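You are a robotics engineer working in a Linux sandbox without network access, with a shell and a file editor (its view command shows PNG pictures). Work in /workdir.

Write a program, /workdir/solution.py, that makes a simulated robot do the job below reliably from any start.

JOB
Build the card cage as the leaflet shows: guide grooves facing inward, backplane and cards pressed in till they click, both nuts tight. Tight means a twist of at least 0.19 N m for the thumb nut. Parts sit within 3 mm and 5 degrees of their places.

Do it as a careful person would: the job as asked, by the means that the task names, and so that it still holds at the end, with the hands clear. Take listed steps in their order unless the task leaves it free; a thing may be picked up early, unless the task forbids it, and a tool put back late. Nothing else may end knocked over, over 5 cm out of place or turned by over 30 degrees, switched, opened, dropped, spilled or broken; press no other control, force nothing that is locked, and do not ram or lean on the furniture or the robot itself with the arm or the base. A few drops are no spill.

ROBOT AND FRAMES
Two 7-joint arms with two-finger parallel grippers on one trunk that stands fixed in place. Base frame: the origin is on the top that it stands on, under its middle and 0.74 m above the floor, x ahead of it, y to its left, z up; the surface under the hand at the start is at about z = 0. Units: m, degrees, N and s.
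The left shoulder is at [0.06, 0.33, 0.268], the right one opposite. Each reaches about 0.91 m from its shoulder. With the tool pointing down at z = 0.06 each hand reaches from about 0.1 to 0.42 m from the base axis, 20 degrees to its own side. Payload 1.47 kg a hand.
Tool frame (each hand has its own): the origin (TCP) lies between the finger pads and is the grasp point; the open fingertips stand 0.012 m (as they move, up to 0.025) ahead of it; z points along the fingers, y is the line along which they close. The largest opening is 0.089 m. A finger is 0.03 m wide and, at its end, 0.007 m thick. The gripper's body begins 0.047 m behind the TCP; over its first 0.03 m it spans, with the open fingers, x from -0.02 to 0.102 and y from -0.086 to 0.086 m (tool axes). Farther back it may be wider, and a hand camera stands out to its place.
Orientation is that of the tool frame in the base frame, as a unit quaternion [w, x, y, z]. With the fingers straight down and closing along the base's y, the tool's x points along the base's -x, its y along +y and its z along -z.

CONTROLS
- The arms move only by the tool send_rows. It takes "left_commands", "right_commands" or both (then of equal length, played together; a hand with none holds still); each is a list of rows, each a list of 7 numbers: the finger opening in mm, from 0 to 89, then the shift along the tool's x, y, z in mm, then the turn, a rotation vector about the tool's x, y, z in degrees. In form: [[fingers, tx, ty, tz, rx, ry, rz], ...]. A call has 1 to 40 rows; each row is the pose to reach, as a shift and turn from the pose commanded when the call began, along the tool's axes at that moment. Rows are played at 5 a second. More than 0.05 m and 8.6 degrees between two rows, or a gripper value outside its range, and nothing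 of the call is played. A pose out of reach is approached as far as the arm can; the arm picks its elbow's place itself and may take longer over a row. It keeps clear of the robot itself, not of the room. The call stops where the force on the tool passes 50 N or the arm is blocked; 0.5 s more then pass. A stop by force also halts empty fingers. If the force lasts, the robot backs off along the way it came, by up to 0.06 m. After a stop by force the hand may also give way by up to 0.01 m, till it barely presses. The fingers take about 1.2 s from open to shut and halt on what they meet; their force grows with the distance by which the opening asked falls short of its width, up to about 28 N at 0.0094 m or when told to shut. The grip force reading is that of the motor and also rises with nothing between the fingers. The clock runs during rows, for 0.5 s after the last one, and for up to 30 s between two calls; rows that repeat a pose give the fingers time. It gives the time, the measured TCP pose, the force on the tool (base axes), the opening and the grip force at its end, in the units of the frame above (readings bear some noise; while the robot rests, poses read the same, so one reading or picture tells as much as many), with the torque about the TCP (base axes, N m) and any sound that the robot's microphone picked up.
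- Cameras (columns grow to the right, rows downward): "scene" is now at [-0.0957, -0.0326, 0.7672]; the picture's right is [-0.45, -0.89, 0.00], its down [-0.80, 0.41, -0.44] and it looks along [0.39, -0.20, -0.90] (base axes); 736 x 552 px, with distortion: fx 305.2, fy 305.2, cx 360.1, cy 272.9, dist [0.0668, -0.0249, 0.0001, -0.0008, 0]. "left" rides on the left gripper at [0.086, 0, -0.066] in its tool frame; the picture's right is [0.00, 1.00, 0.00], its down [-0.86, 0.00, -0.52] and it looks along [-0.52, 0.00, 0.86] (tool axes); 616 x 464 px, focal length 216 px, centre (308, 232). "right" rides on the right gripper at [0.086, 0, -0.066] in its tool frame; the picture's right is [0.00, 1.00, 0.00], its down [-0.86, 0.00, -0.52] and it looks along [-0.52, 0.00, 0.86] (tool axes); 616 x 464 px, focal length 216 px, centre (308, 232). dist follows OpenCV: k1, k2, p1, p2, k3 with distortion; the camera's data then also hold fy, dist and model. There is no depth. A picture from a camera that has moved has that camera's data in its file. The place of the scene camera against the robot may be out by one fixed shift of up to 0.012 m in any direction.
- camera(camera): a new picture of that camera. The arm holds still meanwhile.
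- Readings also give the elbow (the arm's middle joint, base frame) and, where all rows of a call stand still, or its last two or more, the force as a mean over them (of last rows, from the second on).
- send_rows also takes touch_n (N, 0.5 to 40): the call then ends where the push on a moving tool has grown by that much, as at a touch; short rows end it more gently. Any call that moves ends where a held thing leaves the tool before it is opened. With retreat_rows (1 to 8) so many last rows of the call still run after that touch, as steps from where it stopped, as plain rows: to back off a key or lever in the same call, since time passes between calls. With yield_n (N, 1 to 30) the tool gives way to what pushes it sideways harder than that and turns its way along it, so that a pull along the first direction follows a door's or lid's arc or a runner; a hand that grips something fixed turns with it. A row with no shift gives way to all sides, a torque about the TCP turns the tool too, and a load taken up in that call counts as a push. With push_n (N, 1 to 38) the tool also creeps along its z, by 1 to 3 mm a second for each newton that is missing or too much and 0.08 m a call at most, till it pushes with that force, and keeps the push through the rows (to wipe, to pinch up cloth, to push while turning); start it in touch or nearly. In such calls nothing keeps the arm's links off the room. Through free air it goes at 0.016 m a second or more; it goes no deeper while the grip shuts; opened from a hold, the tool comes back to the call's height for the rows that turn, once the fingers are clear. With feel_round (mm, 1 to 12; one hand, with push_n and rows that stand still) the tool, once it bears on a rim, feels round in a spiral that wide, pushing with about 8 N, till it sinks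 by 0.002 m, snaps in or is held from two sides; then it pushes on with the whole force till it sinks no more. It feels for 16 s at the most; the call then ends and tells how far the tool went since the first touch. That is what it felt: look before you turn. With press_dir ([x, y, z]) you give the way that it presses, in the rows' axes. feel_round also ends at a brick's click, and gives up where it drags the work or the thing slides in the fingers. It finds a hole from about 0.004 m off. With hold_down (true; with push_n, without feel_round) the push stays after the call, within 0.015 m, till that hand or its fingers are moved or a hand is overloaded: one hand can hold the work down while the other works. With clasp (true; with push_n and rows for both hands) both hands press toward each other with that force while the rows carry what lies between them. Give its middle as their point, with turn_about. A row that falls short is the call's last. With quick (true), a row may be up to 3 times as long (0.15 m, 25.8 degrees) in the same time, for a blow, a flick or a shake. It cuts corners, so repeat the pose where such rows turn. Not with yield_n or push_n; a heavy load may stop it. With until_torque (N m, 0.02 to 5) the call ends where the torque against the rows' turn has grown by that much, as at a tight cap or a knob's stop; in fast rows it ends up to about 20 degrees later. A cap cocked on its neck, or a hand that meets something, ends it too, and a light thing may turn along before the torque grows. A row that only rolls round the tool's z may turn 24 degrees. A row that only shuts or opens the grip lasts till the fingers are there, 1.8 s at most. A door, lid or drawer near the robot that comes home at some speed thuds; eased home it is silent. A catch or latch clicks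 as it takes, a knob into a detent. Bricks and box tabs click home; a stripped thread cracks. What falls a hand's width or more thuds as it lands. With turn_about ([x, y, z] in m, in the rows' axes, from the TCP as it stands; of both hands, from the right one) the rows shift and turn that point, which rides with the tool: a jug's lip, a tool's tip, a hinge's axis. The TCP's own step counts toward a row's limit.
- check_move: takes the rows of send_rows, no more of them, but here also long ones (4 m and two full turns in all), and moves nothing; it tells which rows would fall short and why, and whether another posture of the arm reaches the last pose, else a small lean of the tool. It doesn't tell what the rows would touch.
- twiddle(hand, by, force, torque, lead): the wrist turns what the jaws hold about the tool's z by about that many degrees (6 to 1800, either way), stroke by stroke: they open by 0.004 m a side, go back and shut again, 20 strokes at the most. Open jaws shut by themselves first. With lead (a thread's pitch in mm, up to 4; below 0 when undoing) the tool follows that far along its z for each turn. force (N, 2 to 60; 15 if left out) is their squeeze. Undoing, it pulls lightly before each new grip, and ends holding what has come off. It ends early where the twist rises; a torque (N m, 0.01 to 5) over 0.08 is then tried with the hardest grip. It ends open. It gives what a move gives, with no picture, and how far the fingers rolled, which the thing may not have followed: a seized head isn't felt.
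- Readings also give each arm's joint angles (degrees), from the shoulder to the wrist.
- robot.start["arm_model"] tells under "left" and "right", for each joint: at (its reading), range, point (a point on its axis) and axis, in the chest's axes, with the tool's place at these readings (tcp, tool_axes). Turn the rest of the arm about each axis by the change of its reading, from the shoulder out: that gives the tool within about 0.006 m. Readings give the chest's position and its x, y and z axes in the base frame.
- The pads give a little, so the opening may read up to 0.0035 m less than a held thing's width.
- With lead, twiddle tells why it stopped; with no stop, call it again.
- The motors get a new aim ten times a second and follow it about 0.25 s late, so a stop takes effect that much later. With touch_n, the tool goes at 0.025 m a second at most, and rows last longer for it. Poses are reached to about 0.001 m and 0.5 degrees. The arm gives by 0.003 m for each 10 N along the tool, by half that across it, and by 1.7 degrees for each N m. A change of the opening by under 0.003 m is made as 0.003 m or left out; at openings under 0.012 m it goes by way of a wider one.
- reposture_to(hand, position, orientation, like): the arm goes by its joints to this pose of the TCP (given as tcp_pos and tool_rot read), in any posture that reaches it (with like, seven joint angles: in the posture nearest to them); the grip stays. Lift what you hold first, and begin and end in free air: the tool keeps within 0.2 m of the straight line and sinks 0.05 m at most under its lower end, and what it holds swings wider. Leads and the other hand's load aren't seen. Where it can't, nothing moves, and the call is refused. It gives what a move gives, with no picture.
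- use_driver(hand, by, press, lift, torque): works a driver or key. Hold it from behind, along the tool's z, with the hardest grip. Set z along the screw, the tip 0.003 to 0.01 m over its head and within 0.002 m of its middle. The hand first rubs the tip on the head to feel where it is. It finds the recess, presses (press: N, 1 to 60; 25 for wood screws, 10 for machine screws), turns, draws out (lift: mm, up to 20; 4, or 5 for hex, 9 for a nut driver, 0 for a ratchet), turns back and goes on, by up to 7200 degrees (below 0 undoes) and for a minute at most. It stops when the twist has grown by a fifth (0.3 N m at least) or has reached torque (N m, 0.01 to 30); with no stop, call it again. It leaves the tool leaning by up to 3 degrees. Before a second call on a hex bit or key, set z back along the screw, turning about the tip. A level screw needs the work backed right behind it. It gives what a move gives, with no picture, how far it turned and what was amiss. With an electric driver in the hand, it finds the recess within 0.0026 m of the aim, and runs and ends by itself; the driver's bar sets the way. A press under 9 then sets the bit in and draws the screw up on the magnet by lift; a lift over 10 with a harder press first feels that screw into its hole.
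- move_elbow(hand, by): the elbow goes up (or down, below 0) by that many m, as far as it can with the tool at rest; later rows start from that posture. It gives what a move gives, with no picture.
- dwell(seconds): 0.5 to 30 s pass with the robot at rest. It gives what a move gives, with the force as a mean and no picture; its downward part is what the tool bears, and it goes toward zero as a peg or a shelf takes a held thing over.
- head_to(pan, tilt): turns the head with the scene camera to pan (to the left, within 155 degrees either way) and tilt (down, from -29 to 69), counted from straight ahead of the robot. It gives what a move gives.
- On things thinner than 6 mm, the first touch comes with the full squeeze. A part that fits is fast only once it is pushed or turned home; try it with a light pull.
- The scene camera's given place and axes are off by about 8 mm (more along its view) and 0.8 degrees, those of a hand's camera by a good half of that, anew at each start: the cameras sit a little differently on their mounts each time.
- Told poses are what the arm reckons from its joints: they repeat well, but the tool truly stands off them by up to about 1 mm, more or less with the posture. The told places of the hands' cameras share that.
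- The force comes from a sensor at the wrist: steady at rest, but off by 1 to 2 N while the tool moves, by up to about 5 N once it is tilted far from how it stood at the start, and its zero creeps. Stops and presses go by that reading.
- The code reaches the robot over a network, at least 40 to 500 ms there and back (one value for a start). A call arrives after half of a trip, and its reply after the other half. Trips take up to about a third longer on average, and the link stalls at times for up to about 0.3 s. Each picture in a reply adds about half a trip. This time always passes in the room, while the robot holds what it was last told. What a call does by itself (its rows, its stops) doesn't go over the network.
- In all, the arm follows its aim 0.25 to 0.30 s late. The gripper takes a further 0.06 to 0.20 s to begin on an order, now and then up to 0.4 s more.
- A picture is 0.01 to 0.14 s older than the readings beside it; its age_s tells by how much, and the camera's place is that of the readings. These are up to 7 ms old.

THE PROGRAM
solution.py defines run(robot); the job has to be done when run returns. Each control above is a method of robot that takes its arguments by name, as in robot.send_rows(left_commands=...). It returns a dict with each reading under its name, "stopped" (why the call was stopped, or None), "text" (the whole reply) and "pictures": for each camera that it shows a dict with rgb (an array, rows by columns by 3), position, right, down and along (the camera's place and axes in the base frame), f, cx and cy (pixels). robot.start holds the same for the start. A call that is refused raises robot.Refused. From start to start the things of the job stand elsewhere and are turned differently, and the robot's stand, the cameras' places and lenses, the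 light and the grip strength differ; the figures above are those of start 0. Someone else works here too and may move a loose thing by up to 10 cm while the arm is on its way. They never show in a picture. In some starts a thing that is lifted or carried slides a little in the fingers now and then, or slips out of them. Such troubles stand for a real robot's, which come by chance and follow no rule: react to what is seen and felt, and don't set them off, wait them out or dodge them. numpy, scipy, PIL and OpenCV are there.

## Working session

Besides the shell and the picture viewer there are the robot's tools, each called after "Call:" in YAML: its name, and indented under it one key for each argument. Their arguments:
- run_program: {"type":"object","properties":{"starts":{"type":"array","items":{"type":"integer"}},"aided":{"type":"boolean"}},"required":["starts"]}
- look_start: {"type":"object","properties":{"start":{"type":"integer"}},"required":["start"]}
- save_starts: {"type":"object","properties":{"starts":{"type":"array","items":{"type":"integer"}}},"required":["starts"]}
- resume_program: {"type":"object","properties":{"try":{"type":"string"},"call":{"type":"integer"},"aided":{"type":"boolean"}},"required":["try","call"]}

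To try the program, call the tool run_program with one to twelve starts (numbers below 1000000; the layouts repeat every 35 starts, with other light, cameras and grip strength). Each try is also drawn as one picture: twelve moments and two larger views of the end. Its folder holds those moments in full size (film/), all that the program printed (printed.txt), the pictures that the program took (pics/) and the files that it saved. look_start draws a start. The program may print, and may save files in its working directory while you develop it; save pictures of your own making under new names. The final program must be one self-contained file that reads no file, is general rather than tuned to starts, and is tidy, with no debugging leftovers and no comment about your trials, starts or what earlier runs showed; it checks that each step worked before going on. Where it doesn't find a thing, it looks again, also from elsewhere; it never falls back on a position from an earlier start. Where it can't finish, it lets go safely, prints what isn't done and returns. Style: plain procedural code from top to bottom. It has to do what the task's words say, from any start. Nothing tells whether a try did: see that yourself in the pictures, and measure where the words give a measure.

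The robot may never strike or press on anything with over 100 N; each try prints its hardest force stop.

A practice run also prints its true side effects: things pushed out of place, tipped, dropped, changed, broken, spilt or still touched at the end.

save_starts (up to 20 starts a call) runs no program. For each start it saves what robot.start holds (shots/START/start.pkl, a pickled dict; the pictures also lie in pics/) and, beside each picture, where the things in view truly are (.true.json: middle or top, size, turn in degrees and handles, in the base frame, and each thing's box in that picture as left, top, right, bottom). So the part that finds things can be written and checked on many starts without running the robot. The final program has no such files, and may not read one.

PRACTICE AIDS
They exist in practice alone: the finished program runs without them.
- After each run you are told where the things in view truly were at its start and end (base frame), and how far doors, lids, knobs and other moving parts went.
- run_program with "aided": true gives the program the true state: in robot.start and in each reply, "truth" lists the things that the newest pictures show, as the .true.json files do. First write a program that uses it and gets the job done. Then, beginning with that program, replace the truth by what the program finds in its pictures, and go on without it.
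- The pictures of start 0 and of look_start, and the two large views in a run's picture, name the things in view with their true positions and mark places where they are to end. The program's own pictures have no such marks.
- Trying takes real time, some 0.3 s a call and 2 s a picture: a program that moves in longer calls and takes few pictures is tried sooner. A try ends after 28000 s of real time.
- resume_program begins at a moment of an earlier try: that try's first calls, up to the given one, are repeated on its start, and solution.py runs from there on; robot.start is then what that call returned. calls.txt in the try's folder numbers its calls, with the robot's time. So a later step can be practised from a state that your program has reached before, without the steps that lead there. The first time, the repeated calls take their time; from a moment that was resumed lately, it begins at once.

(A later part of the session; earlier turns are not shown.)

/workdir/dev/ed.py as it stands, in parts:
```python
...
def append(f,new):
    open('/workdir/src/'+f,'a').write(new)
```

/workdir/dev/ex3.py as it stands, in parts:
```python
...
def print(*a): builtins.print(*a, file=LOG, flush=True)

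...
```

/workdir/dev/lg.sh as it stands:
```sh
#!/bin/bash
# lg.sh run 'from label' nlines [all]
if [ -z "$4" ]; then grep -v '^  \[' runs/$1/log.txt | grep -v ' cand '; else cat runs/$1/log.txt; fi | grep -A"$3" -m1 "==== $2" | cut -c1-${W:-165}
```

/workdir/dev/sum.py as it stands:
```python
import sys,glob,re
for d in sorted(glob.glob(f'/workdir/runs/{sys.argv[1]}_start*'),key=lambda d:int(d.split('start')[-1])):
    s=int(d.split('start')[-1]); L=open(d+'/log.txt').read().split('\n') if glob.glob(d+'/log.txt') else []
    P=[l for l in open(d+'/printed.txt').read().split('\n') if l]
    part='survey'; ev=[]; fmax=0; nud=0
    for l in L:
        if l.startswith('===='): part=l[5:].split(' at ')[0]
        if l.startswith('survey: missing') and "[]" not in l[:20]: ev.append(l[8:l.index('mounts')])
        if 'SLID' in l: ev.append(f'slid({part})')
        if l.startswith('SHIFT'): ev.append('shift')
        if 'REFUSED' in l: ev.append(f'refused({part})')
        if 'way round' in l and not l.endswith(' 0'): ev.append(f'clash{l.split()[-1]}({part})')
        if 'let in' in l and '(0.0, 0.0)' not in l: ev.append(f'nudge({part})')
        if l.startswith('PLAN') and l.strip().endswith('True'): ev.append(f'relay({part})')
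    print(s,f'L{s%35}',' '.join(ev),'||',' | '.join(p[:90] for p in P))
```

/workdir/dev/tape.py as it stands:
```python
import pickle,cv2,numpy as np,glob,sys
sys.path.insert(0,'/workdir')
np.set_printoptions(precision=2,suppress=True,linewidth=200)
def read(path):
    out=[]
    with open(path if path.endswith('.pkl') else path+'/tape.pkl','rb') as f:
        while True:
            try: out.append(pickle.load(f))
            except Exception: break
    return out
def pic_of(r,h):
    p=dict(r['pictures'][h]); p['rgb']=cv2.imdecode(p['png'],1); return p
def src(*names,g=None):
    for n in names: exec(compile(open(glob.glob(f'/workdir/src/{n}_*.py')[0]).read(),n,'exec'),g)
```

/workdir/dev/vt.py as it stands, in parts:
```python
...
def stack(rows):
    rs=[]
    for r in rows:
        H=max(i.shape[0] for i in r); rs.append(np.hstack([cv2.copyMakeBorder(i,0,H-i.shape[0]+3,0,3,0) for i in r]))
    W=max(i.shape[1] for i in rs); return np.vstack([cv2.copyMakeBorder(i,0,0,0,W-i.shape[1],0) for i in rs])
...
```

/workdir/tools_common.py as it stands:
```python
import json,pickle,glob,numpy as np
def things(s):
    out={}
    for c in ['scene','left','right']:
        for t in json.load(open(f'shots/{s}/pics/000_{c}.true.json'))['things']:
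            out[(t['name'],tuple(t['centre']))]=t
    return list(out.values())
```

Call:
run_program:
  starts: [54,55,56,57,58,59,60,61,62,63,65,66]
  aided: true

```text
start 54: the program ran to its end; ended at 832 s after 401 calls; force stops 0; side effects: none; picture: runs/023_start54/film.png
truly, at the start (base frame, m): cage chassis middle [0.275, -0.268, 0.064], turned 22.0 degrees; card guide middle [0.349, 0.055, 0.048], turned 90.0 degrees; card guide middle [0.349, 0.015, 0.048], turned 90.0 degrees; card guide middle [0.349, -0.025, 0.048], turned 90.0 degrees; card guide middle [0.349, -0.065, 0.048], turned 90.0 degrees; card guide middle [0.401, 0.055, 0.048], turned -90.0 degrees; card guide middle [0.401, 0.015, 0.048], turned -90.0 degrees; card guide middle [0.401, -0.025, 0.048], turned -90.0 degrees; card guide middle [0.401, -0.065, 0.048], turned -90.0 degrees; hold-down bar middle [0.102, -0.56, 0.006], turned -178.0 degrees; backplane middle [0.145, -0.011, 0.008], turned -85.0 degrees; red card middle [0.345, -0.522, 0.053], turned -90.0 degrees; green card middle [0.345, -0.434, 0.053], turned -90.0 degrees; blue card middle [0.345, -0.566, 0.053], turned -90.0 degrees; yellow card middle [0.345, -0.478, 0.053], turned -90.0 degrees; thumb nut middle [0.201, -0.447, 0.007], turned 145.0 degrees
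truly, at the end (base frame, m): cage chassis middle [0.297, -0.24, 0.064], turned 18.0 degrees; card guide middle [0.339, -0.173, 0.053], turned 18.0 degrees; card guide middle [0.301, -0.185, 0.053], turned 17.0 degrees; card guide middle [0.262, -0.197, 0.053], turned 18.0 degrees; card guide middle [0.224, -0.209, 0.053], turned 18.0 degrees; card guide middle [0.37, -0.272, 0.053], turned -162.0 degrees; card guide middle [0.332, -0.284, 0.053], turned -163.0 degrees; card guide middle [0.294, -0.296, 0.053], turned -163.0 degrees; card guide middle [0.255, -0.308, 0.053], turned -162.0 degrees; hold-down bar middle [0.288, -0.212, 0.109], turned -163.0 degrees; backplane middle [0.297, -0.24, 0.022], turned 17.0 degrees; red card middle [0.24, -0.258, 0.07], turned 17.0 degrees; green card middle [0.278, -0.246, 0.07], turned 17.0 degrees; blue card middle [0.316, -0.234, 0.07], turned 17.0 degrees; yellow card middle [0.355, -0.223, 0.07], turned 17.0 degrees; thumb nut middle [0.189, -0.243, 0.122], turned -149.0 degrees
the cage is built

start 55: the program ran to its end; ended at 1359 s after 625 calls; force stops 0; side effects: none; picture: runs/023_start55/film.png
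truly, at the start (base frame, m): cage chassis middle [0.263, 0.06, 0.065], turned -91.0 degrees; card guide middle [0.349, 0.405, 0.048], turned 90.0 degrees; card guide middle [0.349, 0.365, 0.048], turned 90.0 degrees; card guide middle [0.349, 0.325, 0.048], turned 90.0 degrees; card guide middle [0.349, 0.285, 0.048], turned 90.0 degrees; card guide middle [0.401, 0.405, 0.048], turned -90.0 degrees; card guide middle [0.401, 0.365, 0.048], turned -90.0 degrees; card guide middle [0.401, 0.325, 0.048], turned -90.0 degrees; card guide middle [0.401, 0.285, 0.048], turned -90.0 degrees; hold-down bar middle [0.112, 0.143, 0.006], turned 60.0 degrees; backplane middle [0.385, 0.515, 0.008], turned 148.0 degrees; red card middle [0.345, -0.172, 0.053], turned -90.0 degrees; green card middle [0.345, -0.084, 0.053], turned -90.0 degrees; blue card middle [0.345, -0.216, 0.053], turned -90.0 degrees; yellow card middle [0.345, -0.128, 0.053], turned -90.0 degrees; thumb nut middle [0.127, -0.005, 0.007], turned -44.0 degrees
truly, at the end (base frame, m): cage chassis middle [0.263, 0.06, 0.065], turned -91.0 degrees; card guide middle [0.315, -0.001, 0.054], turned -91.0 degrees; card guide middle [0.315, 0.04, 0.054], turned -90.0 degrees; card guide middle [0.315, 0.08, 0.053], turned -90.0 degrees; card guide middle [0.316, 0.12, 0.053], turned -91.0 degrees; card guide middle [0.21, 0.001, 0.054], turned 90.0 degrees; card guide middle [0.211, 0.041, 0.054], turned 90.0 degrees; card guide middle [0.211, 0.081, 0.053], turned 89.0 degrees; card guide middle [0.211, 0.121, 0.053], turned 89.0 degrees; hold-down bar middle [0.293, 0.06, 0.11], turned 90.0 degrees; backplane middle [0.263, 0.06, 0.022], turned -91.0 degrees; red card middle [0.264, 0.12, 0.071],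 turned -91.0 degrees; green card middle [0.263, 0.08, 0.071], turned -91.0 degrees; blue card middle [0.263, 0.04, 0.071], turned -91.0 degrees; yellow card middle [0.262, 0.0, 0.071], turned -91.0 degrees; thumb nut middle [0.127, -0.005, 0.007], turned -44.0 degrees
backplane: the backplane is not where it was
bar: the bar is not seen in its seat
bar: not found: bar
bar: not found: bar
bar: the bar is not seen in its seat
second nut: no hand can bring the second nut to its seat
second nut: no hand can bring the second nut to its seat
second nut: no hand can bring the second nut to its seat
second nut: no hand can bring the second nut to its seat
second nut: no hand can bring the second nut to its seat
second nut: no hand can bring the second nut to its seat
second nut: no hand can bring the second nut to its seat
not done: second nut

start 56: the program ran to its end; ended at 774 s after 354 calls; force stops 0; side effects: none; picture: runs/023_start56/film.png
truly, at the start (base frame, m): cage chassis middle [0.349, 0.252, 0.064], turned 45.0 degrees; card guide middle [0.349, 0.555, 0.048], turned 90.0 degrees; card guide middle [0.349, 0.515, 0.048], turned 90.0 degrees; card guide middle [0.349, 0.475, 0.048], turned 90.0 degrees; card guide middle [0.349, 0.435, 0.048], turned 90.0 degrees; card guide middle [0.401, 0.555, 0.048], turned -90.0 degrees; card guide middle [0.401, 0.515, 0.048], turned -90.0 degrees; card guide middle [0.401, 0.475, 0.048], turned -90.0 degrees; card guide middle [0.401, 0.435, 0.048], turned -90.0 degrees; hold-down bar middle [0.381, -0.137, 0.006], turned -2.0 degrees; backplane middle [0.176, 0.459, 0.008], turned 3.0 degrees; red card middle [0.345, -0.022, 0.053], turned -90.0 degrees; green card middle [0.345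, 0.066, 0.053], turned -90.0 degrees; blue card middle [0.345, -0.066, 0.053], turned -90.0 degrees; yellow card middle [0.345, 0.022, 0.053], turned -90.0 degrees; thumb nut middle [0.089, -0.144, 0.007], turned 64.0 degrees
truly, at the end (base frame, m): cage chassis middle [0.349, 0.252, 0.064], turned 45.0 degrees; card guide middle [0.354, 0.332, 0.053], turned 45.0 degrees; card guide middle [0.326, 0.303, 0.053], turned 45.0 degrees; card guide middle [0.298, 0.275, 0.053], turned 45.0 degrees; card guide middle [0.269, 0.247, 0.053], turned 45.0 degrees; card guide middle [0.428, 0.258, 0.053], turned -135.0 degrees; card guide middle [0.399, 0.23, 0.053], turned -135.0 degrees; card guide middle [0.371, 0.202, 0.053], turned -135.0 degrees; card guide middle [0.343, 0.173, 0.053], turned -134.0 degrees; hold-down bar middle [0.327, 0.273, 0.109], turned 45.0 degrees; backplane middle [0.349, 0.252, 0.022], turned 45.0 degrees; red card middle [0.306, 0.21, 0.07], turned 45.0 degrees; green card middle [0.334, 0.238, 0.07], turned 45.0 degrees; blue card middle [0.363, 0.266, 0.07], turned 45.0 degrees; yellow card middle [0.391, 0.295, 0.07], turned 45.0 degrees; thumb nut middle [0.401, 0.347, 0.122], turned -142.0 degrees
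the cage is built

start 57: the program ran to its end; ended at 928 s after 418 calls; force stops 0; side effects: none; picture: runs/023_start57/film.png
truly, at the start (base frame, m): cage chassis middle [0.341, 0.116, 0.065], turned 145.0 degrees; card guide middle [0.349, 0.455, 0.048], turned 90.0 degrees; card guide middle [0.349, 0.415, 0.048], turned 90.0 degrees; card guide middle [0.349, 0.375, 0.048], turned 90.0 degrees; card guide middle [0.349, 0.335, 0.048], turned 90.0 degrees; card guide middle [0.401, 0.455, 0.048], turned -90.0 degrees; card guide middle [0.401, 0.415, 0.048], turned -90.0 degrees; card guide middle [0.401, 0.375, 0.048], turned -90.0 degrees; card guide middle [0.401, 0.335, 0.048], turned -90.0 degrees; hold-down bar middle [0.131, -0.142, 0.006], turned -166.0 degrees; backplane middle [0.203, 0.375, 0.008], turned -107.0 degrees; red card middle [0.345, -0.122, 0.053], turned -90.0 degrees; green card middle [0.345, -0.034, 0.053], turned -90.0 degrees; blue card middle [0.345, -0.166, 0.053], turned -90.0 degrees; yellow card middle [0.345, -0.078, 0.053], turned -90.0 degrees; thumb nut middle [0.277, -0.272, 0.007], turned -31.0 degrees
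truly, at the end (base frame, m): cage chassis middle [0.341, 0.116, 0.065], turned 145.0 degrees; card guide middle [0.262, 0.108, 0.053], turned 145.0 degrees; card guide middle [0.295, 0.085, 0.053], turned 145.0 degrees; card guide middle [0.328, 0.062, 0.054], turned 145.0 degrees; card guide middle [0.36, 0.039, 0.054], turned 145.0 degrees; card guide middle [0.322, 0.194, 0.053], turned -35.0 degrees; card guide middle [0.355, 0.171, 0.053], turned -35.0 degrees; card guide middle [0.387, 0.148, 0.054], turned -35.0 degrees; card guide middle [0.42, 0.125, 0.054], turned -35.0 degrees; hold-down bar middle [0.323, 0.093, 0.11], turned -35.0 degrees; backplane middle [0.341, 0.116, 0.022], turned 145.0 degrees; red card middle [0.39, 0.082, 0.071], turned 145.0 degrees; green card middle [0.357, 0.105, 0.071], turned 145.0 degrees; blue card middle [0.325, 0.128, 0.071], turned 145.0 degrees; yellow card middle [0.292, 0.151, 0.071], turned 145.0 degrees; thumb nut middle [0.409, 0.032, 0.123], turned -18.0 degrees
the cage is built

start 58: the program ran to its end; ended at 937 s after 451 calls; force stops 0; side effects: none; picture: runs/023_start58/film.png
truly, at the start (base frame, m): cage chassis middle [0.339, 0.024, 0.064], turned 16.0 degrees; card guide middle [0.349, 0.355, 0.048], turned 90.0 degrees; card guide middle [0.349, 0.315, 0.048], turned 90.0 degrees; card guide middle [0.349, 0.275, 0.048], turned 90.0 degrees; card guide middle [0.349, 0.235, 0.048], turned 90.0 degrees; card guide middle [0.401, 0.355, 0.048], turned -90.0 degrees; card guide middle [0.401, 0.315, 0.048], turned -90.0 degrees; card guide middle [0.401, 0.275, 0.048], turned -90.0 degrees; card guide middle [0.401, 0.235, 0.048], turned -90.0 degrees; hold-down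 bar middle [0.215, -0.234, 0.006], turned -85.0 degrees; backplane middle [0.077, 0.173, 0.008], turned -158.0 degrees; red card middle [0.345, -0.222, 0.053], turned -90.0 degrees; green card middle [0.345, -0.134, 0.053], turned -90.0 degrees; blue card middle [0.345, -0.266, 0.053], turned -90.0 degrees; yellow card middle [0.345, -0.178, 0.053], turned -90.0 degrees; thumb nut middle [0.504, -0.356, 0.007], turned 167.0 degrees
truly, at the end (base frame, m): cage chassis middle [0.339, 0.024, 0.064], turned 16.0 degrees; card guide middle [0.382, 0.09, 0.053], turned 16.0 degrees; card guide middle [0.344, 0.079, 0.053], turned 16.0 degrees; card guide middle [0.305, 0.068, 0.053], turned 16.0 degrees; card guide middle [0.267, 0.057, 0.053], turned 16.0 degrees; card guide middle [0.41, -0.01, 0.053], turned -164.0 degrees; card guide middle [0.372, -0.021, 0.053], turned -164.0 degrees; card guide middle [0.334, -0.032, 0.053], turned -164.0 degrees; card guide middle [0.295, -0.043, 0.053], turned -164.0 degrees; hold-down bar middle [0.33, 0.051, 0.109], turned 16.0 degrees; backplane middle [0.339, 0.024, 0.022], turned 16.0 degrees; red card middle [0.281, 0.007, 0.07], turned 16.0 degrees; green card middle [0.319, 0.018, 0.07], turned 16.0 degrees; blue card middle [0.358, 0.029, 0.07], turned 16.0 degrees; yellow card middle [0.396, 0.04, 0.07], turned 16.0 degrees; thumb nut middle [0.43, 0.081, 0.122], turned 145.0 degrees
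second nut: the second nut does not go in
the cage is built

start 59: the program ran to its end; ended at 821 s after 388 calls; force stops 0; side effects: none; picture: runs/023_start59/film.png
truly, at the start (base frame, m): cage chassis middle [0.314, 0.303, 0.064], turned 12.0 degrees; card guide middle [0.349, 0.555, 0.048], turned 90.0 degrees; card guide middle [0.349, 0.515, 0.048], turned 90.0 degrees; card guide middle [0.349, 0.475, 0.048], turned 90.0 degrees; card guide middle [0.349, 0.435, 0.048], turned 90.0 degrees; card guide middle [0.401, 0.555, 0.048], turned -90.0 degrees; card guide middle [0.401, 0.515, 0.048], turned -90.0 degrees; card guide middle [0.401, 0.475, 0.048], turned -90.0 degrees; card guide middle [0.401, 0.435, 0.048], turned -90.0 degrees; hold-down bar middle [0.143, 0.092, 0.006], turned 127.0 degrees; backplane middle [0.141, 0.511, 0.008], turned -137.0 degrees; red card middle [0.345, -0.022, 0.053], turned -90.0 degrees; green card middle [0.345, 0.066, 0.053], turned -90.0 degrees; blue card middle [0.345, -0.066, 0.053], turned -90.0 degrees; yellow card middle [0.345, 0.022, 0.053], turned -90.0 degrees; thumb nut middle [0.434, 0.164, 0.007], turned -52.0 degrees
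truly, at the end (base frame, m): cage chassis middle [0.322, 0.302, 0.064], turned 11.0 degrees; card guide middle [0.371, 0.365, 0.053], turned 11.0 degrees; card guide middle [0.331, 0.357, 0.053], turned 11.0 degrees; card guide middle [0.292, 0.349, 0.053], turned 11.0 degrees; card guide middle [0.253, 0.342, 0.053], turned 11.0 degrees; card guide middle [0.39, 0.262, 0.053], turned -169.0 degrees; card guide middle [0.351, 0.255, 0.053], turned -169.0 degrees; card guide middle [0.312, 0.247, 0.053], turned -169.0 degrees; card guide middle [0.273, 0.24, 0.053], turned -169.0 degrees; hold-down bar middle [0.316, 0.331, 0.109], turned -169.0 degrees; backplane middle [0.322, 0.302, 0.022], turned 11.0 degrees; red card middle [0.263, 0.291, 0.07], turned 11.0 degrees; green card middle [0.302, 0.298, 0.07], turned 11.0 degrees; blue card middle [0.341, 0.306, 0.07], turned 11.0 degrees; yellow card middle [0.38, 0.313, 0.07], turned 11.0 degrees; thumb nut middle [0.214, 0.312, 0.122], turned -53.0 degrees
the cage is built

start 60: the program ran to its end; ended at 1305 s after 734 calls; force stops 0; side effects: none; picture: runs/023_start60/film.png
truly, at the start (base frame, m): cage chassis middle [0.326, 0.055, 0.064], turned -91.0 degrees; card guide middle [0.349, 0.355, 0.048], turned 90.0 degrees; card guide middle [0.349, 0.315, 0.048], turned 90.0 degrees; card guide middle [0.349, 0.275, 0.048], turned 90.0 degrees; card guide middle [0.349, 0.235, 0.048], turned 90.0 degrees; card guide middle [0.401, 0.355, 0.048], turned -90.0 degrees; card guide middle [0.401, 0.315, 0.048], turned -90.0 degrees; card guide middle [0.401, 0.275, 0.048], turned -90.0 degrees; card guide middle [0.401, 0.235, 0.048], turned -90.0 degrees; hold-down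 bar middle [0.154, -0.056, 0.006], turned 116.0 degrees; backplane middle [0.202, 0.366, 0.008], turned -70.0 degrees; red card middle [0.345, -0.222, 0.053], turned -90.0 degrees; green card middle [0.345, -0.134, 0.053], turned -90.0 degrees; blue card middle [0.345, -0.266, 0.053], turned -90.0 degrees; yellow card middle [0.345, -0.178, 0.053], turned -90.0 degrees; thumb nut middle [0.288, -0.357, 0.007], turned 127.0 degrees
truly, at the end (base frame, m): cage chassis middle [0.326, 0.055, 0.064], turned -91.0 degrees; card guide middle [0.377, -0.006, 0.053], turned -91.0 degrees; card guide middle [0.378, 0.034, 0.053], turned -91.0 degrees; card guide middle [0.378, 0.074, 0.053], turned -91.0 degrees; card guide middle [0.273, -0.004, 0.053], turned 90.0 degrees; card guide middle [0.274, 0.036, 0.053], turned 89.0 degrees; card guide middle [0.274, 0.076, 0.053], turned 89.0 degrees; card guide middle [0.274, 0.116, 0.053], turned 89.0 degrees; hold-down bar middle [0.356, 0.055, 0.109], turned -90.0 degrees; backplane middle [0.326, 0.055, 0.022], turned -91.0 degrees; red card middle [0.327, 0.115, 0.07], turned -91.0 degrees; green card middle [0.326, 0.075, 0.07], turned -91.0 degrees; blue card middle [0.326, 0.035, 0.07], turned -91.0 degrees; yellow card middle [0.325, -0.005, 0.07], turned -91.0 degrees; thumb nut middle [0.209, -0.654, 0.013], turned 41.0 degrees; thumb nut middle [0.23, -0.291, 0.007], turned 32.0 degrees
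first nut: stopped (right hand): the held thing left the tool; the commanded pose is now the measured one
first nut: not found: first nut
first nut: not found: first nut
first nut: not found: first nut
first nut: not found: first nut
first nut: not found: first nut
first nut: not found: first nut
not done: first nut, second nut

start 61: the program ran to its end; ended at 974 s after 410 calls; force stops 0; side effects: none; picture: runs/023_start61/film.png
truly, at the start (base frame, m): cage chassis middle [0.274, -0.224, 0.064], turned 50.0 degrees; hold-down bar middle [0.304, -0.492, 0.006], turned -42.0 degrees; backplane middle [0.12, -0.101, 0.008], turned -147.0 degrees; red card middle [0.543, -0.337, 0.053], turned -45.0 degrees; green card middle [0.48, -0.275, 0.053], turned -45.0 degrees; blue card middle [0.574, -0.368, 0.053], turned -45.0 degrees; yellow card middle [0.511, -0.306, 0.053], turned -45.0 degrees; thumb nut middle [0.692, -0.195, 0.007], turned -168.0 degrees; thumb nut middle [0.601, -0.403, 0.007], turned -96.0 degrees; leaflet middle [0.494, 0.043, 0.133], turned -46.0 degrees
truly, at the end (base frame, m): cage chassis middle [0.296, -0.225, 0.064], turned 44.0 degrees; card guide middle [0.304, -0.146, 0.053], turned 44.0 degrees; card guide middle [0.275, -0.173, 0.053], turned 44.0 degrees; card guide middle [0.246, -0.201, 0.053], turned 44.0 degrees; card guide middle [0.217, -0.229, 0.053], turned 44.0 degrees; card guide middle [0.375, -0.22, 0.053], turned -136.0 degrees; card guide middle [0.347, -0.248, 0.053], turned -136.0 degrees; card guide middle [0.318, -0.276, 0.053], turned -136.0 degrees; card guide middle [0.289, -0.303, 0.053], turned -136.0 degrees; hold-down bar middle [0.276, -0.203, 0.109], turned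 44.0 degrees; backplane middle [0.296, -0.225, 0.022], turned 44.0 degrees; red card middle [0.253, -0.266, 0.07], turned 44.0 degrees; green card middle [0.282, -0.238, 0.07], turned 44.0 degrees; blue card middle [0.311, -0.211, 0.07], turned 44.0 degrees; yellow card middle [0.339, -0.183, 0.07], turned 44.0 degrees; thumb nut middle [0.351, -0.131, 0.122], turned -83.0 degrees
backplane: the backplane is not where it was
the cage is built

start 62: the program ran to its end; ended at 840 s after 385 calls; force stops 0; side effects: none; picture: runs/023_start62/film.png
truly, at the start (base frame, m): cage chassis middle [0.343, 0.253, 0.064], turned -87.0 degrees; card guide middle [0.349, 0.555, 0.048], turned 90.0 degrees; card guide middle [0.349, 0.515, 0.048], turned 90.0 degrees; card guide middle [0.349, 0.475, 0.048], turned 90.0 degrees; card guide middle [0.349, 0.435, 0.048], turned 90.0 degrees; card guide middle [0.401, 0.555, 0.048], turned -90.0 degrees; card guide middle [0.401, 0.515, 0.048], turned -90.0 degrees; card guide middle [0.401, 0.475, 0.048], turned -90.0 degrees; card guide middle [0.401, 0.435, 0.048], turned -90.0 degrees; hold-down bar middle [0.186, 0.233, 0.006], turned -98.0 degrees; backplane middle [0.192, 0.499, 0.008], turned 127.0 degrees; red card middle [0.345, -0.022, 0.053], turned -90.0 degrees; green card middle [0.345, 0.066, 0.053], turned -90.0 degrees; blue card middle [0.345, -0.066, 0.053], turned -90.0 degrees; yellow card middle [0.345, 0.022, 0.053], turned -90.0 degrees; thumb nut middle [0.287, -0.226, 0.007], turned -28.0 degrees
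truly, at the end (base frame, m): cage chassis middle [0.343, 0.253, 0.064], turned -87.0 degrees; card guide middle [0.398, 0.196, 0.053], turned -87.0 degrees; card guide middle [0.396, 0.236, 0.053], turned -88.0 degrees; card guide middle [0.393, 0.275, 0.053], turned -87.0 degrees; card guide middle [0.392, 0.315, 0.053], turned -87.0 degrees; card guide middle [0.293, 0.191, 0.053], turned 93.0 degrees; card guide middle [0.291, 0.231, 0.053], turned 93.0 degrees; card guide middle [0.29, 0.271, 0.053], turned 93.0 degrees; card guide middle [0.287, 0.31, 0.053], turned 93.0 degrees; hold-down bar middle [0.373, 0.254, 0.109], turned -87.0 degrees; backplane middle [0.343, 0.253, 0.022], turned -87.0 degrees; red card middle [0.34, 0.313, 0.07], turned -87.0 degrees; green card middle [0.342, 0.273, 0.07], turned -87.0 degrees; blue card middle [0.343, 0.233, 0.07], turned -87.0 degrees; yellow card middle [0.345, 0.193, 0.07], turned -87.0 degrees; thumb nut middle [0.367, 0.358, 0.122], turned 27.0 degrees
the cage is built

start 63: the program ran to its end; ended at 784 s after 351 calls; force stops 0; side effects: none; picture: runs/023_start63/film.png
truly, at the start (base frame, m): cage chassis middle [0.285, 0.216, 0.064], turned -158.0 degrees; card guide middle [0.349, 0.555, 0.048], turned 90.0 degrees; card guide middle [0.349, 0.515, 0.048], turned 90.0 degrees; card guide middle [0.349, 0.475, 0.048], turned 90.0 degrees; card guide middle [0.349, 0.435, 0.048], turned 90.0 degrees; card guide middle [0.401, 0.555, 0.048], turned -90.0 degrees; card guide middle [0.401, 0.515, 0.048], turned -90.0 degrees; card guide middle [0.401, 0.475, 0.048], turned -90.0 degrees; card guide middle [0.401, 0.435, 0.048], turned -90.0 degrees; hold-down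 bar middle [0.261, -0.196, 0.006], turned 11.0 degrees; backplane middle [0.153, 0.46, 0.008], turned -174.0 degrees; red card middle [0.345, -0.022, 0.053], turned -90.0 degrees; green card middle [0.345, 0.066, 0.053], turned -90.0 degrees; blue card middle [0.345, -0.066, 0.053], turned -90.0 degrees; yellow card middle [0.345, 0.022, 0.053], turned -90.0 degrees; thumb nut middle [0.187, -0.053, 0.007], turned 26.0 degrees
truly, at the end (base frame, m): cage chassis middle [0.285, 0.217, 0.064], turned -159.0 degrees; card guide middle [0.248, 0.146, 0.053], turned -158.0 degrees; card guide middle [0.285, 0.161, 0.053], turned -159.0 degrees; card guide middle [0.21, 0.243, 0.053], turned 21.0 degrees; card guide middle [0.247, 0.258, 0.053], turned 21.0 degrees; card guide middle [0.284, 0.272, 0.053], turned 21.0 degrees; card guide middle [0.321, 0.287, 0.053], turned 21.0 degrees; hold-down bar middle [0.295, 0.189, 0.109], turned 21.0 degrees; backplane middle [0.285, 0.217, 0.022], turned -159.0 degrees; red card middle [0.34, 0.238, 0.07], turned -159.0 degrees; green card middle [0.303, 0.224, 0.07], turned -159.0 degrees; blue card middle [0.266, 0.209, 0.07], turned -159.0 degrees; yellow card middle [0.229, 0.195, 0.07], turned -159.0 degrees; thumb nut middle [0.199, 0.151, 0.122], turned 93.0 degrees
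the cage is built

start 65: the program ran to its end; ended at 829 s after 371 calls; force stops 0; side effects: none; picture: runs/023_start65/film.png
truly, at the start (base frame, m): cage chassis middle [0.451, -0.251, 0.064], turned -123.0 degrees; card guide middle [0.208, 0.003, 0.048], turned 135.0 degrees; card guide middle [0.236, -0.025, 0.048], turned 135.0 degrees; card guide middle [0.264, -0.054, 0.048], turned 135.0 degrees; card guide middle [0.293, -0.082, 0.048], turned 135.0 degrees; card guide middle [0.245, 0.04, 0.048], turned -45.0 degrees; card guide middle [0.273, 0.011, 0.048], turned -45.0 degrees; card guide middle [0.301, -0.017, 0.048], turned -45.0 degrees; card guide middle [0.33, -0.045, 0.048], turned -45.0 degrees; hold-down bar middle [0.364, -0.527, 0.006], turned 118.0 degrees; backplane middle [0.152, -0.197, 0.008], turned 142.0 degrees; red card middle [0.613, -0.408, 0.053], turned -45.0 degrees; green card middle [0.551, -0.346, 0.053], turned -45.0 degrees; blue card middle [0.644, -0.439, 0.053], turned -45.0 degrees; yellow card middle [0.582, -0.377, 0.053], turned -45.0 degrees; thumb nut middle [0.742, -0.405, 0.007], turned 57.0 degrees
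truly, at the end (base frame, m): cage chassis middle [0.451, -0.251, 0.064], turned -123.0 degrees; card guide middle [0.462, -0.329, 0.053], turned -123.0 degrees; card guide middle [0.484, -0.296, 0.053], turned -123.0 degrees; card guide middle [0.506, -0.262, 0.053], turned -123.0 degrees; card guide middle [0.527, -0.228, 0.053], turned -123.0 degrees; card guide middle [0.375, -0.272, 0.053], turned 57.0 degrees; card guide middle [0.397, -0.239, 0.053], turned 57.0 degrees; card guide middle [0.418, -0.205, 0.053], turned 57.0 degrees; card guide middle [0.441, -0.172, 0.053], turned 57.0 degrees; hold-down bar middle [0.476, -0.266, 0.109], turned -123.0 degrees; backplane middle [0.451, -0.251, 0.022], turned -123.0 degrees; red card middle [0.484, -0.2, 0.07], turned -123.0 degrees; green card middle [0.462, -0.234, 0.07], turned -123.0 degrees; blue card middle [0.44, -0.267, 0.07], turned -123.0 degrees; yellow card middle [0.418, -0.301, 0.07], turned -123.0 degrees; thumb nut middle [0.533, -0.18, 0.122], turned 72.0 degrees
the cage is built

start 66: the program ran to its end; ended at 532 s after 267 calls; force stops 0; side effects: none; picture: runs/023_start66/film.png
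truly, at the start (base frame, m): cage chassis middle [0.319, -0.413, 0.064], turned -85.0 degrees; card guide middle [0.264, -0.054, 0.048], turned 135.0 degrees; card guide middle [0.293, -0.082, 0.048], turned 135.0 degrees; card guide middle [0.273, 0.011, 0.048], turned -45.0 degrees; card guide middle [0.301, -0.017, 0.048], turned -45.0 degrees; card guide middle [0.33, -0.045, 0.048], turned -45.0 degrees; hold-down bar middle [0.668, -0.61, 0.006], turned -36.0 degrees; red card middle [0.613, -0.408, 0.053], turned -45.0 degrees; green card middle [0.551, -0.346, 0.053], turned -45.0 degrees; blue card middle [0.644, -0.439, 0.053], turned -45.0 degrees; yellow card middle [0.582, -0.377, 0.053], turned -45.0 degrees; thumb nut middle [0.521, -0.485, 0.007], turned 153.0 degrees; thumb nut middle [0.811, -0.495, 0.007], turned -3.0 degrees; leaflet middle [0.653, -0.148, 0.133], turned -46.0 degrees
truly, at the end (base frame, m): cage chassis middle [0.319, -0.413, 0.064], turned -85.0 degrees; card guide middle [0.376, -0.468, 0.053], turned -85.0 degrees; card guide middle [0.373, -0.428, 0.053], turned -85.0 degrees; card guide middle [0.369, -0.388, 0.053], turned -85.0 degrees; card guide middle [0.366, -0.349, 0.053], turned -85.0 degrees; card guide middle [0.273, -0.478, 0.053], turned 95.0 degrees; card guide middle [0.269, -0.437, 0.053], turned 95.0 degrees; card guide middle [0.346, -0.13, 0.044], turned -99.0 degrees; card guide middle [0.33, -0.045, 0.048], turned -45.0 degrees; hold-down bar middle [0.668, -0.61, 0.006], turned -36.0 degrees; backplane middle [0.319, -0.413, 0.022], turned -85.0 degrees; red card middle [0.613, -0.408, 0.053], turned -45.0 degrees; green card middle [0.551, -0.346, 0.053], turned -45.0 degrees; blue card middle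 [0.644, -0.439, 0.053], turned -45.0 degrees; yellow card middle [0.582, -0.377, 0.053], turned -45.0 degrees; thumb nut middle [0.521, -0.485, 0.007], turned 153.0 degrees
guide 7: stopped (right hand): the held thing left the tool; the commanded pose is now the measured one
guide 7: the guide 7 is lost
guide 7: the guide 7 is lost
guide 7: the guide 7 is lost
guide 7: the guide 7 is lost
guide 7: the guide 7 is lost
guide 7: the guide 7 is lost
not done: guide 7, guide 8, red card, green card, blue card, yellow card, bar, first nut, second nut
```

```bash
cd /workdir && python3 dev/sum.py 023 | cut -c1-170; W=190 dev/lg.sh 023_start66 'guide 7' 24 all | grep -v camera; W=190 dev/lg.sh 023_start60 'first nut' 20 all | grep -v camera
```

```text
54 L19 shift shift slid(green card) slid(green card) slid(yellow card) slid(yellow card) || the cage is built
55 L20 missing ['cage']  slid(blue card) slid(blue card) slid(yellow card) slid(yellow card) slid(bar) slid(bar) nudge(bar) slid(bar) nudge(bar) slid(bar) slid(bar) || ba
56 L21  || the cage is built
57 L22 missing ['cage']  || the cage is built
58 L23 slid(guide 1) slid(guide 1) nudge(second nut) nudge(second nut) nudge(second nut) nudge(second nut) nudge(second nut) nudge(second nut) nudge(second nut) nudge(sec
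59 L24 shift nudge(guide 7) slid(bar) slid(bar) || the cage is built
60 L25 slid(guide 8) slid(guide 8) slid(red card) slid(red card) || first nut: stopped (right hand): the held thing left the tool; the commanded pose is now t | first nut
61 L26 missing ['second nut']  shift shift || backplane: the backplane is not where it was | the cage is built
62 L27 slid(guide 3) slid(guide 3) nudge(guide 5) slid(green card) slid(green card) || the cage is built
63 L28  || the cage is built
65 L30  || the cage is built
66 L31 missing ['bar']  slid(backplane) slid(backplane) slid(guide 3) slid(guide 3) || guide 7: stopped (right hand): the held thing left the tool; the commanded pose is 
==== guide 7 at call 173
PLAN guide 7 right 11 [  0.     0.    91.93 127.28 127.28  -0.  ] (394.6, 52.4) (216.6, -18.1) 
  [174] 327s repo r  p=[300.2 -17.  175. ] F=[0.1, -0.1, -0.1] M=[0.02, 0.02, 0.0] g=28.4  
  [175] 328s send r  p=[300.6 -17.5 175.1] F=[0.3, 0.1, -0.2] M=[0.0, 0.05, 0.0] g=28.4  
  [176] 330s send r  p=[300.8 -17.  128.6] F=[0.2, 0.3, 0.0] M=[-0.04, 0.04, -0.01] g=28.4  
   refit holder 0.89 [ 0.25 -0.28 -0.04  0.   -0.    0.01] 
   rider guide 7 0.88 [-0.03  0.14  0.04 -0.01 -0.01 -0.02] TRUE-EST [0.3 0.  0.6] yaw -0.2 tilt 0
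  [178] 332s send r {'touch_n': 5} p=[300.7 -17.5  95.4] F=[0.2, 0.2, 0.1] M=[-0.04, 0.03, 0.0] g=28.4  
  [179] 334s send r  p=[300.7 -17.4  95.5] F=[0.2, 0.3, 0.1] M=[-0.05, 0.04, 0.0] g=14.0  
  [180] 336s send r  p=[301.  -17.  242.8] F=[0.3, 0.3, -0.3] M=[-0.02, 0.05, 0.0] g=14.0  
  [181] 339s repo r  p=[ 350.1 -161.8  255.6] F=[2.1, -1.9, 0.6] M=[0.13, 0.22, -0.01] g=0.0 STOP stopped (right hand): the held thing left the tool; the commanded pose is now the measured h
TROUBLE guide 7 stopped (right hand): the held thing left the tool; the commanded pose is now the measured one
  [182] 341s send r  p=[ 348.9 -157.7  255.8] F=[0.4, 0.3, -0.2] M=[-0.05, 0.06, -0.02] g=0.0  
LOST guide 7 [ 349.45 -157.53  163.78    0.18    0.2  -112.15]
  [183] 342s send r  p=[ 348.9 -157.7  255.8] F=[0.5, 0.2, -0.2] M=[-0.03, 0.08, -0.02] g=25.9  
  [184] 345s repo r  p=[300.4 -16.9 330.1] F=[0.4, 0.2, -0.1] M=[-0.02, 0.06, 0.0] g=25.9  
  [186] 349s repo r  p=[300.5 -16.8 329.7] F=[0.4, 0.3, -0.2] M=[-0.03, 0.07, 0.0] g=25.9  
  [188] 353s repo r  p=[300.9 -17.  329.5] F=[0.3, 0.4, -0.2] M=[-0.05, 0.04, -0.01] g=25.9  
   refit holder 0.87 [ 0.1  -1.12 -0.29 -0.   -0.   -0.01] 
   refit holder 0.96 [ 0.21  0.25  0.4  -0.    0.   -0.05] 
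   refit holder 0.93 [ 0.05 -0.   -0.06  0.   -0.   -0.22] 
==== first nut at call 303
PLAN first nut right 5 [  0.     0.    27.85 127.28 127.28  -0.  ] (229.4, -6.6) (571.7, 58.8) 
  [304] 445s repo r  p=[ 287.6 -356.6  173.2] F=[0.0, 1.0, 0.5] M=[-0.13, 0.0, -0.01] g=30.4  
   refit first nut 1.0 [ 0.67  0.64 -0.28 -0.    0.01 -0.03] TRUE-EST [ 0.1 -0.5 -0. ] yaw -143.0 tilt 0
  [306] 446s send r  p=[ 288.  -356.4  173.8] F=[-0.1, 0.8, 0.4] M=[-0.11, -0.02, -0.01] g=38.4  
  [307] 447s send r  p=[ 288.2 -356.8   51.5] F=[-0.2, 0.8, 0.5] M=[-0.1, -0.04, 0.0] g=38.4  
   refit first nut 0.94 [-0.31 -0.02  0.03  0.    0.    0.01] TRUE-EST [ 0.4 -0.5 -0.1] yaw -143.0 tilt 0
  [309] 449s send r {'touch_n': 5} p=[ 288.  -356.5   27.6] F=[-0.2, 0.8, 0.5] M=[-0.11, -0.04, 0.0] g=38.4  
  [310] 451s send r  p=[ 288.  -356.4   27.6] F=[-0.1, 0.8, 0.6] M=[-0.09, -0.03, 0.0] g=24.8  
  [311] 452s send r  p=[ 287.5 -356.7  177.5] F=[0.1, 0.9, 0.1] M=[-0.12, 0.01, -0.02] g=24.8  
  [312] 454s repo r  p=[ 387.3 -225.3  227.7] F=[-5.7, 13.9, -1.7] M=[-1.38, -0.58, 0.05] g=0.0 STOP stopped (right hand): the held thing left the tool; the commanded pose is now the measure
TROUBLE first nut stopped (right hand): the held thing left the tool; the commanded pose is now the measured one
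  [313] 456s send r  p=[ 388.3 -237.7  228.7] F=[-0.1, 0.8, 0.4] M=[-0.11, -0.02, 0.0] g=0.0  
LOST first nut [ 388.68 -237.93  201.18   -0.86   -0.35  -69.83]
  [314] 457s send r  p=[ 388.3 -237.7  228.7] F=[-0.2, 0.9, 0.4] M=[-0.12, -0.03, 0.0] g=26.0  
  [315] 458s repo r  p=[ 259.8 -265.7  330. ] F=[-0.1, 0.8, 0.7] M=[-0.11, -0.03, -0.02] g=26.0  
  [316] 461s repo r  p=[   5.4 -532.5  330.1] F=[0.1, 0.7, 0.4] M=[-0.1, 0.01, 0.0] g=26.0  
  [317] 463s repo r  p=[ -38.7 -697.5  330.3] F=[0.1, 0.9, 0.6] M=[-0.13, 0.01, -0.01] g=26.0  
  [318] 464s repo l  p=[  5.5 532.4 330.3] F=[-0.2, -0.3, 0.1] M=[0.04, -0.04, 0.01] g=28.4  
```

```bash
cd /workdir && ls runs/023_start66 runs/023_start66/film | head -40; cat > /tmp/b1.py <<'E'
import sys; sys.path.insert(0,'/workdir/dev')
from vt import *
ims=[]
for d,ks,lab in (('023_start66',(185,187,189),'card guide'),('023_start60',None,'thumb nut')):
    k=0
    for n,a,r in read('runs/'+d):
        if isinstance(r,str): continue
        if n=='camera':
            tr=r['truth']; tr=tr['things'] if isinstance(tr,dict) else tr
            hit=[t for t in tr if t['name']==lab and ((lab=='card guide' and abs(t['centre'][2]-0.044)<0.002 and k>182) or (lab=='thumb nut' and t['centre'][1]<-0.6))]
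            if hit and len(ims)<(2 if ks else 4): print(d,k,hit[0]); ims.append(pic_of(r,a['camera'])['rgb'][:,:,::-1])
        k+=1
cv2.imwrite('/tmp/o.png',stack([ims[:2],ims[2:]]))
E
rm -f /tmp/o.png; python3 /tmp/b1.py
```

```text
runs/023_start66:
calls.txt
film
film.png
log.txt
pics
printed.txt
snap_101.pkl
snap_119.pkl
snap_136.pkl
snap_154.pkl
snap_173.pkl
snap_45.pkl
snap_67.pkl
snap_84.pkl
solution.py
tape.pkl

runs/023_start66/film:
00_0s.png
01_24s.png
02_52s.png
03_91s.png
04_119s.png
05_147s.png
06_176s.png
07_220s.png
08_275s.png
09_345s.png
10_432s.png
11_532s.png
023_start66 185 {'name': 'card guide', 'centre': [0.346, -0.13, 0.044], 'size': [0.014, 0.012, 0.088], 'yaw': -99.0, 'tilt': 0, 'foot_top_z': [0.0, 0.088]}
023_start66 187 {'name': 'card guide', 'centre': [0.346, -0.13, 0.044], 'size': [0.014, 0.012, 0.088], 'yaw': -99.0, 'tilt': 0, 'foot_top_z': [0.0, 0.088]}
023_start60 321 {'name': 'thumb nut', 'centre': [0.209, -0.654, 0.013], 'size': [0.025, 0.025, 0.014], 'yaw': 41.0, 'tilt': 90, 'foot_top_z': [0.0, 0.026]}
023_start60 323 {'name': 'thumb nut', 'centre': [0.209, -0.654, 0.013], 'size': [0.025, 0.025, 0.014], 'yaw': 41.0, 'tilt': 90, 'foot_top_z': [0.0, 0.026]}
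```

View /tmp/o.png

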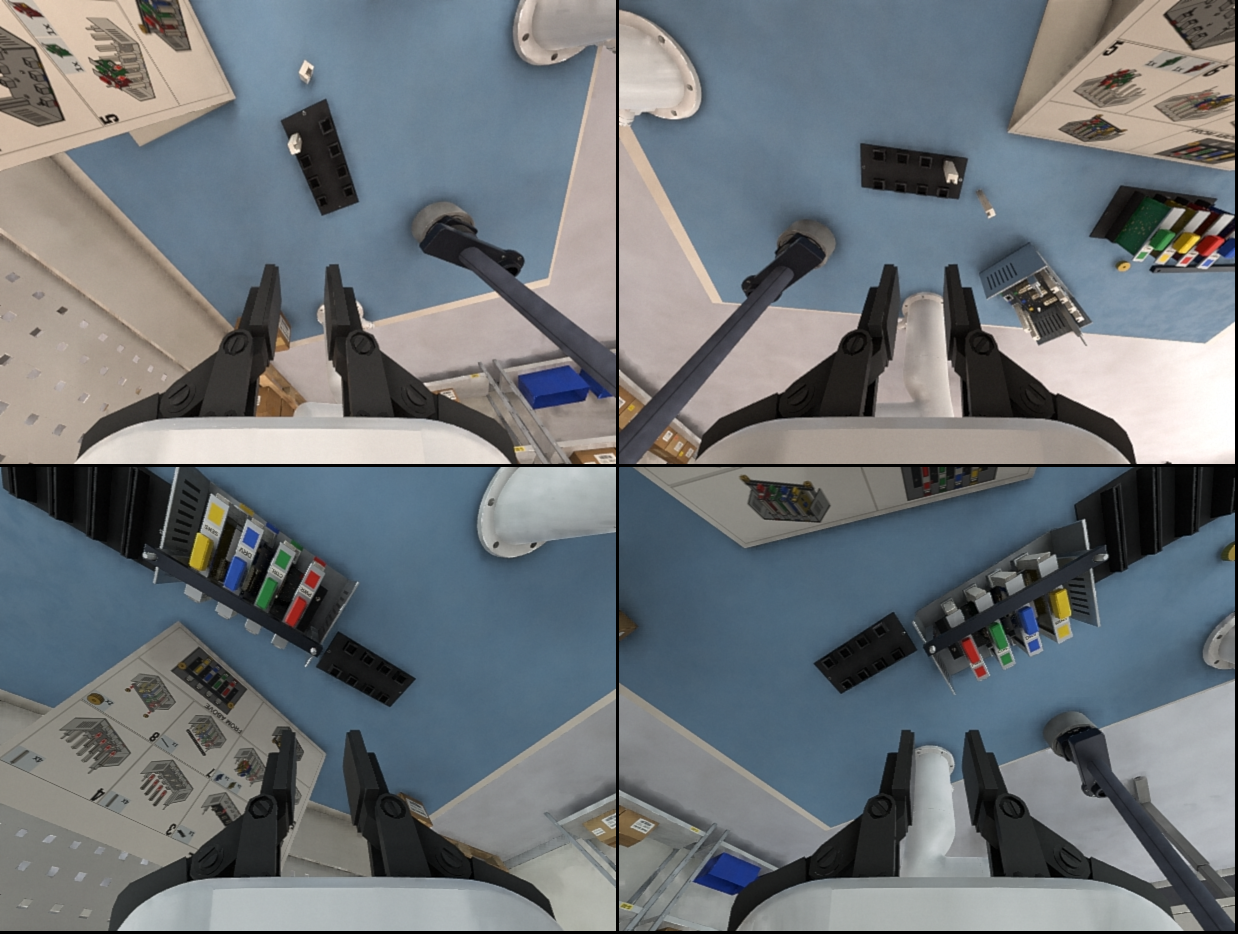

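```bash
cd /workdir && W=150 dev/lg.sh 023_start55 'bar' 75 | grep -v -E 'refit cage|way round' | head -48; W=150 dev/lg.sh 023_start58 'second nut' 40 | head -16;  W=190 dev/lg.sh 023_start58 'second nut' 30 all | grep touch_n | tail -2; grep -h 'nut height' runs/023_start58/log.txt
```

```text
==== bar at call 327
PLAN bar right 22 [  -0.     40.     28.45 -127.28  127.28    0.  ] (474.9, 83.9) (455.8, 59.0) 
   refit bar 0.87 [-2.54 -2.43  1.52 -0.01  0.14 -0.79] TRUE-EST [1.5 1.  0.2] yaw 0.6 tilt 0
   refit bar 0.96 [-0.23  1.14 -0.34  0.    0.    0.02] TRUE-EST [ 1.7 -0.1  0.6] yaw 0.5 tilt 0
   load TRUE-EST [ 2.9 -3.1  0.6] yaw -0.3 tilt 0
   load TRUE-EST [ 3.  -3.8  0.1] yaw -0.3 tilt 0
   push on bar [ 0.18  0.35 21.32 -0.33  0.16 -0.19]
   push on bar [-0.05 -0.26 18.71 -0.32 -0.17 -0.19]
   let in bar (0.0, 0.0) [-0.3  -0.28 16.79 -0.57 -0.09 -0.35]
   rider bar 0.09 [-0.46 -0.09 -0.09 -0.07 -0.04 -0.25] TRUE-EST [-0.1  0.2 12.3] yaw -0.4 tilt 6
TROUBLE bar the bar is not seen in its seat
   locate bar cage 0.33 [-0.31 -1.18  0.81  1.05  0.26 -0.67] TRUE-EST [-0.4  1.7 11.2] yaw 0.1 tilt 6
   locate bar cage 0.31 [ 0.08 -2.45  0.27  3.43  0.1  -0.34] TRUE-EST [-0.7  3.7 11.6] yaw -0.3 tilt 6
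   locate bar cage 0.41 [-2.63  2.06 14.78 -6.31  3.55 -1.94] TRUE-EST [ 1.9 -2.2 -2.8] yaw 1.3 tilt 6
TROUBLE bar not found: bar
LOST bar [    0.     0. -5000.     0.     0.     0.]
   locate bar cage 0.36 [-0.1  -0.32  0.86  1.53  0.12 -0.6 ] TRUE-EST [-2.2 -0.6 11.4] yaw -0.0 tilt 6
   locate bar cage 0.36 [-0.12 -1.81  3.61  1.97 -0.17 -0.68] TRUE-EST [-2.1  0.9  8.6] yaw 0.1 tilt 6
   locate bar cage 0.43 [-2.08 -1.09 16.27 -6.56  1.97 -1.73] TRUE-EST [-0.2 -0.5 -4.1] yaw 1.1 tilt 6
TROUBLE bar not found: bar
LOST bar [    0.     0. -5000.     0.     0.     0.]
   locate bar cage 0.35 [ 0.26 -1.55  1.01  1.28  0.01 -0.65] TRUE-EST [-2.3  0.9 11.4] yaw 0.1 tilt 6
   locate bar cage 0.35 [-0.29 -1.14  6.44  1.23 -0.06 -0.71] TRUE-EST [-1.8  0.3  6. ] yaw 0.1 tilt 6
   locate bar cage 0.53 [-3.32 -0.62 14.17 -5.12  5.76 -2.44] TRUE-EST [ 0.9 -0.8 -1.6] yaw 1.9 tilt 6
PLAN bar right 12 [  -0.     -1.38   30.68 -122.05  122.05   10.68] (456.1, 58.7) (453.9, 59.0) 
   rider bar 0.51 [-0.22 -0.08 -0.13  0.06 -0.02  0.1 ] TRUE-EST [ 0.2 -0.5 -2.2] yaw 1.8 tilt 6
   load TRUE-EST [-0.4 -4.3 -3.5] yaw -0.6 tilt 5
   load TRUE-EST [ 0.9 -4.3 -2.8] yaw -0.6 tilt 5
   let in bar (0.0, 0.0) [ 0.24 -0.59 25.37  0.27 -0.12  0.13]
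   SLID bar 0.27 90 [ 0.09 -9.11  3.74] TRUE-EST [ 0.1 -2.7  6.5] yaw -0.1 tilt 2
   load TRUE-EST [ 0.1 -2.7  6.5] yaw -0.1 tilt 2
   let in bar (0.0, 0.0) [-0.44  0.57 26.07 -0.79  0.18 -0.01]
   SLID bar 0.23 96 [-0.06 -9.09  4.06] TRUE-EST [ 0.1 -1.2  6.5] yaw -0.4 tilt 6
   load TRUE-EST [ 0.1 -1.2  6.5] yaw -0.4 tilt 6
   let in bar (0.0, 1.0) [ 0.09 -0.24 28.22  0.21  0.03 -0.14]
   SLID bar 0.22 99 [ 0.07 -8.84  3.66] TRUE-EST [-0.2 -1.1  5.6] yaw -0.4 tilt 6
   load TRUE-EST [-0.2 -1.1  5.6] yaw -0.4 tilt 6
   let in bar (0.0, -1.0) [ 0.47  0.22 13.76  0.2  -0.22 -0.04]
   rider bar 0.3 [ 0.59  0.04  0.08  0.11  0.06 -0.37] TRUE-EST [-0.5  0.7 12.6] yaw -0.1 tilt 7
TROUBLE bar the bar is not seen in its seat
   locate bar cage 0.4 [-1.94 -0.46  1.17  0.59 -0.1   1.25] TRUE-EST [ 2.1 -1.4 11.7] yaw -2.5 tilt 7
   locate bar cage 0.45 [-0.65 -0.03  6.29  3.33  1.68  0.48] TRUE-EST [ 0.4 -1.2  6.7] yaw -1.7 tilt 7
   locate bar cage 0.58 [ 2.01 -0.35 11.68  6.9  -3.68 -0.89] TRUE-EST [-1.4 -0.8  1.4] yaw -0.3 tilt 7
PLAN bar left 13 [  -0.     -1.38   30.68 -122.05  122.05   10.68] (355.2, -49.6) (356.8, -49.4) 
   rider bar 0.73 [-0.07  0.3  -0.15 -0.05  0.   -0.14] TRUE-EST [0.4 0.2 0.8] yaw 179.7 tilt 7
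   SLID bar 0.44 12 [ 0.13 -2.09 -1.28] TRUE-EST [-0.7  0.1  2. ] yaw 179.7 tilt 3
   load TRUE-EST [-0.7  0.1  2. ] yaw 179.7 tilt 3
   SLID bar 0.44 12 [ 0.15 -1.75 -1.09] TRUE-EST [0.1 0.1 1.9] yaw 179.7 tilt 3
==== second nut at call 367
PLAN second nut right 0 [  0.     0.    27.85 127.28 127.28  -0.  ] (444.8, -3.3) (553.7, 48.0) 
   refit second nut 1.0 [ 0.06  0.05  0.16  0.03 -0.02  0.05] TRUE-EST [ 0.3 -0.1 -0.1] yaw -102.9 tilt 0
   refit second nut 0.91 [-0.14 -0.09  0.39 -0.    0.    0.  ] TRUE-EST [ 0.4 -0.  -0.5] yaw -102.9 tilt 0
   refit cage 0.6 [ 0.34  0.73  0.16 -0.   -0.   -0.22] TRUE-EST [-0.3 -0.7 -1.8] yaw 0.4 tilt 0
   load TRUE-EST [ 0.2  0.5 -0.9] yaw -102.9 tilt 1
   refit cage 0.53 [-0.09 -0.05 -1.7  -0.    0.    0.1 ] TRUE-EST [-0.2 -0.6 -0.1] yaw 0.3 tilt 0
   load TRUE-EST [-0.  -0.1 -1.1] yaw -102.8 tilt 1
   let in second nut (0.0, 0.0) [-0.02  0.36 14.36 -0.04 -0.06  0.07]
   refit cage 0.53 [ 0.05 -0.01  0.59  0.    0.    0.04] TRUE-EST [-0.3 -0.6 -0.7] yaw 0.2 tilt 0
   load TRUE-EST [-0.1  0.3 -0.7] yaw -102.8 tilt 1
   let in second nut (0.0, 0.0) [ 0.09  0.8  13.57 -0.04 -0.06  0.03]
   refit cage 0.59 [ 0.12  0.04  0.44 -0.   -0.   -0.03] TRUE-EST [-0.4 -0.7 -1.1] yaw 0.3 tilt 0
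   load TRUE-EST [-0.  -0.2 -0.5] yaw -102.8 tilt 1
   let in second nut (0.0, 1.0) [ 0.34 -1.65 11.43 -0.04 -0.06  0.06]
   refit cage 0.53 [-0.01  0.02 -0.7   0.    0.    0.08] TRUE-EST [-0.4 -0.7 -0.4] yaw 0.2 tilt 0
  [381] 724s send r {'touch_n': 3.5} p=[431.   81.8 157.1] F=[0.3, 0.7, 0.7] M=[-0.12, 0.05, 0.0] g=24.4 STOP stopped in row 2 (right hand): the force on the tool changed by as much as was a
  [386] 729s send r {'touch_n': 3.5} p=[431.4  82.1 156.9] F=[0.0, 0.7, 0.7] M=[-0.13, 0.03, 0.01] g=24.4 STOP stopped in row 2 (right hand): the force on the tool changed by as much as was 
   nut height 117.6565370213434
   nut height 112.15653725118834
   nut height 112.55687130985702
   nut height 117.33396193491552
   nut height 112.73011618627208
```

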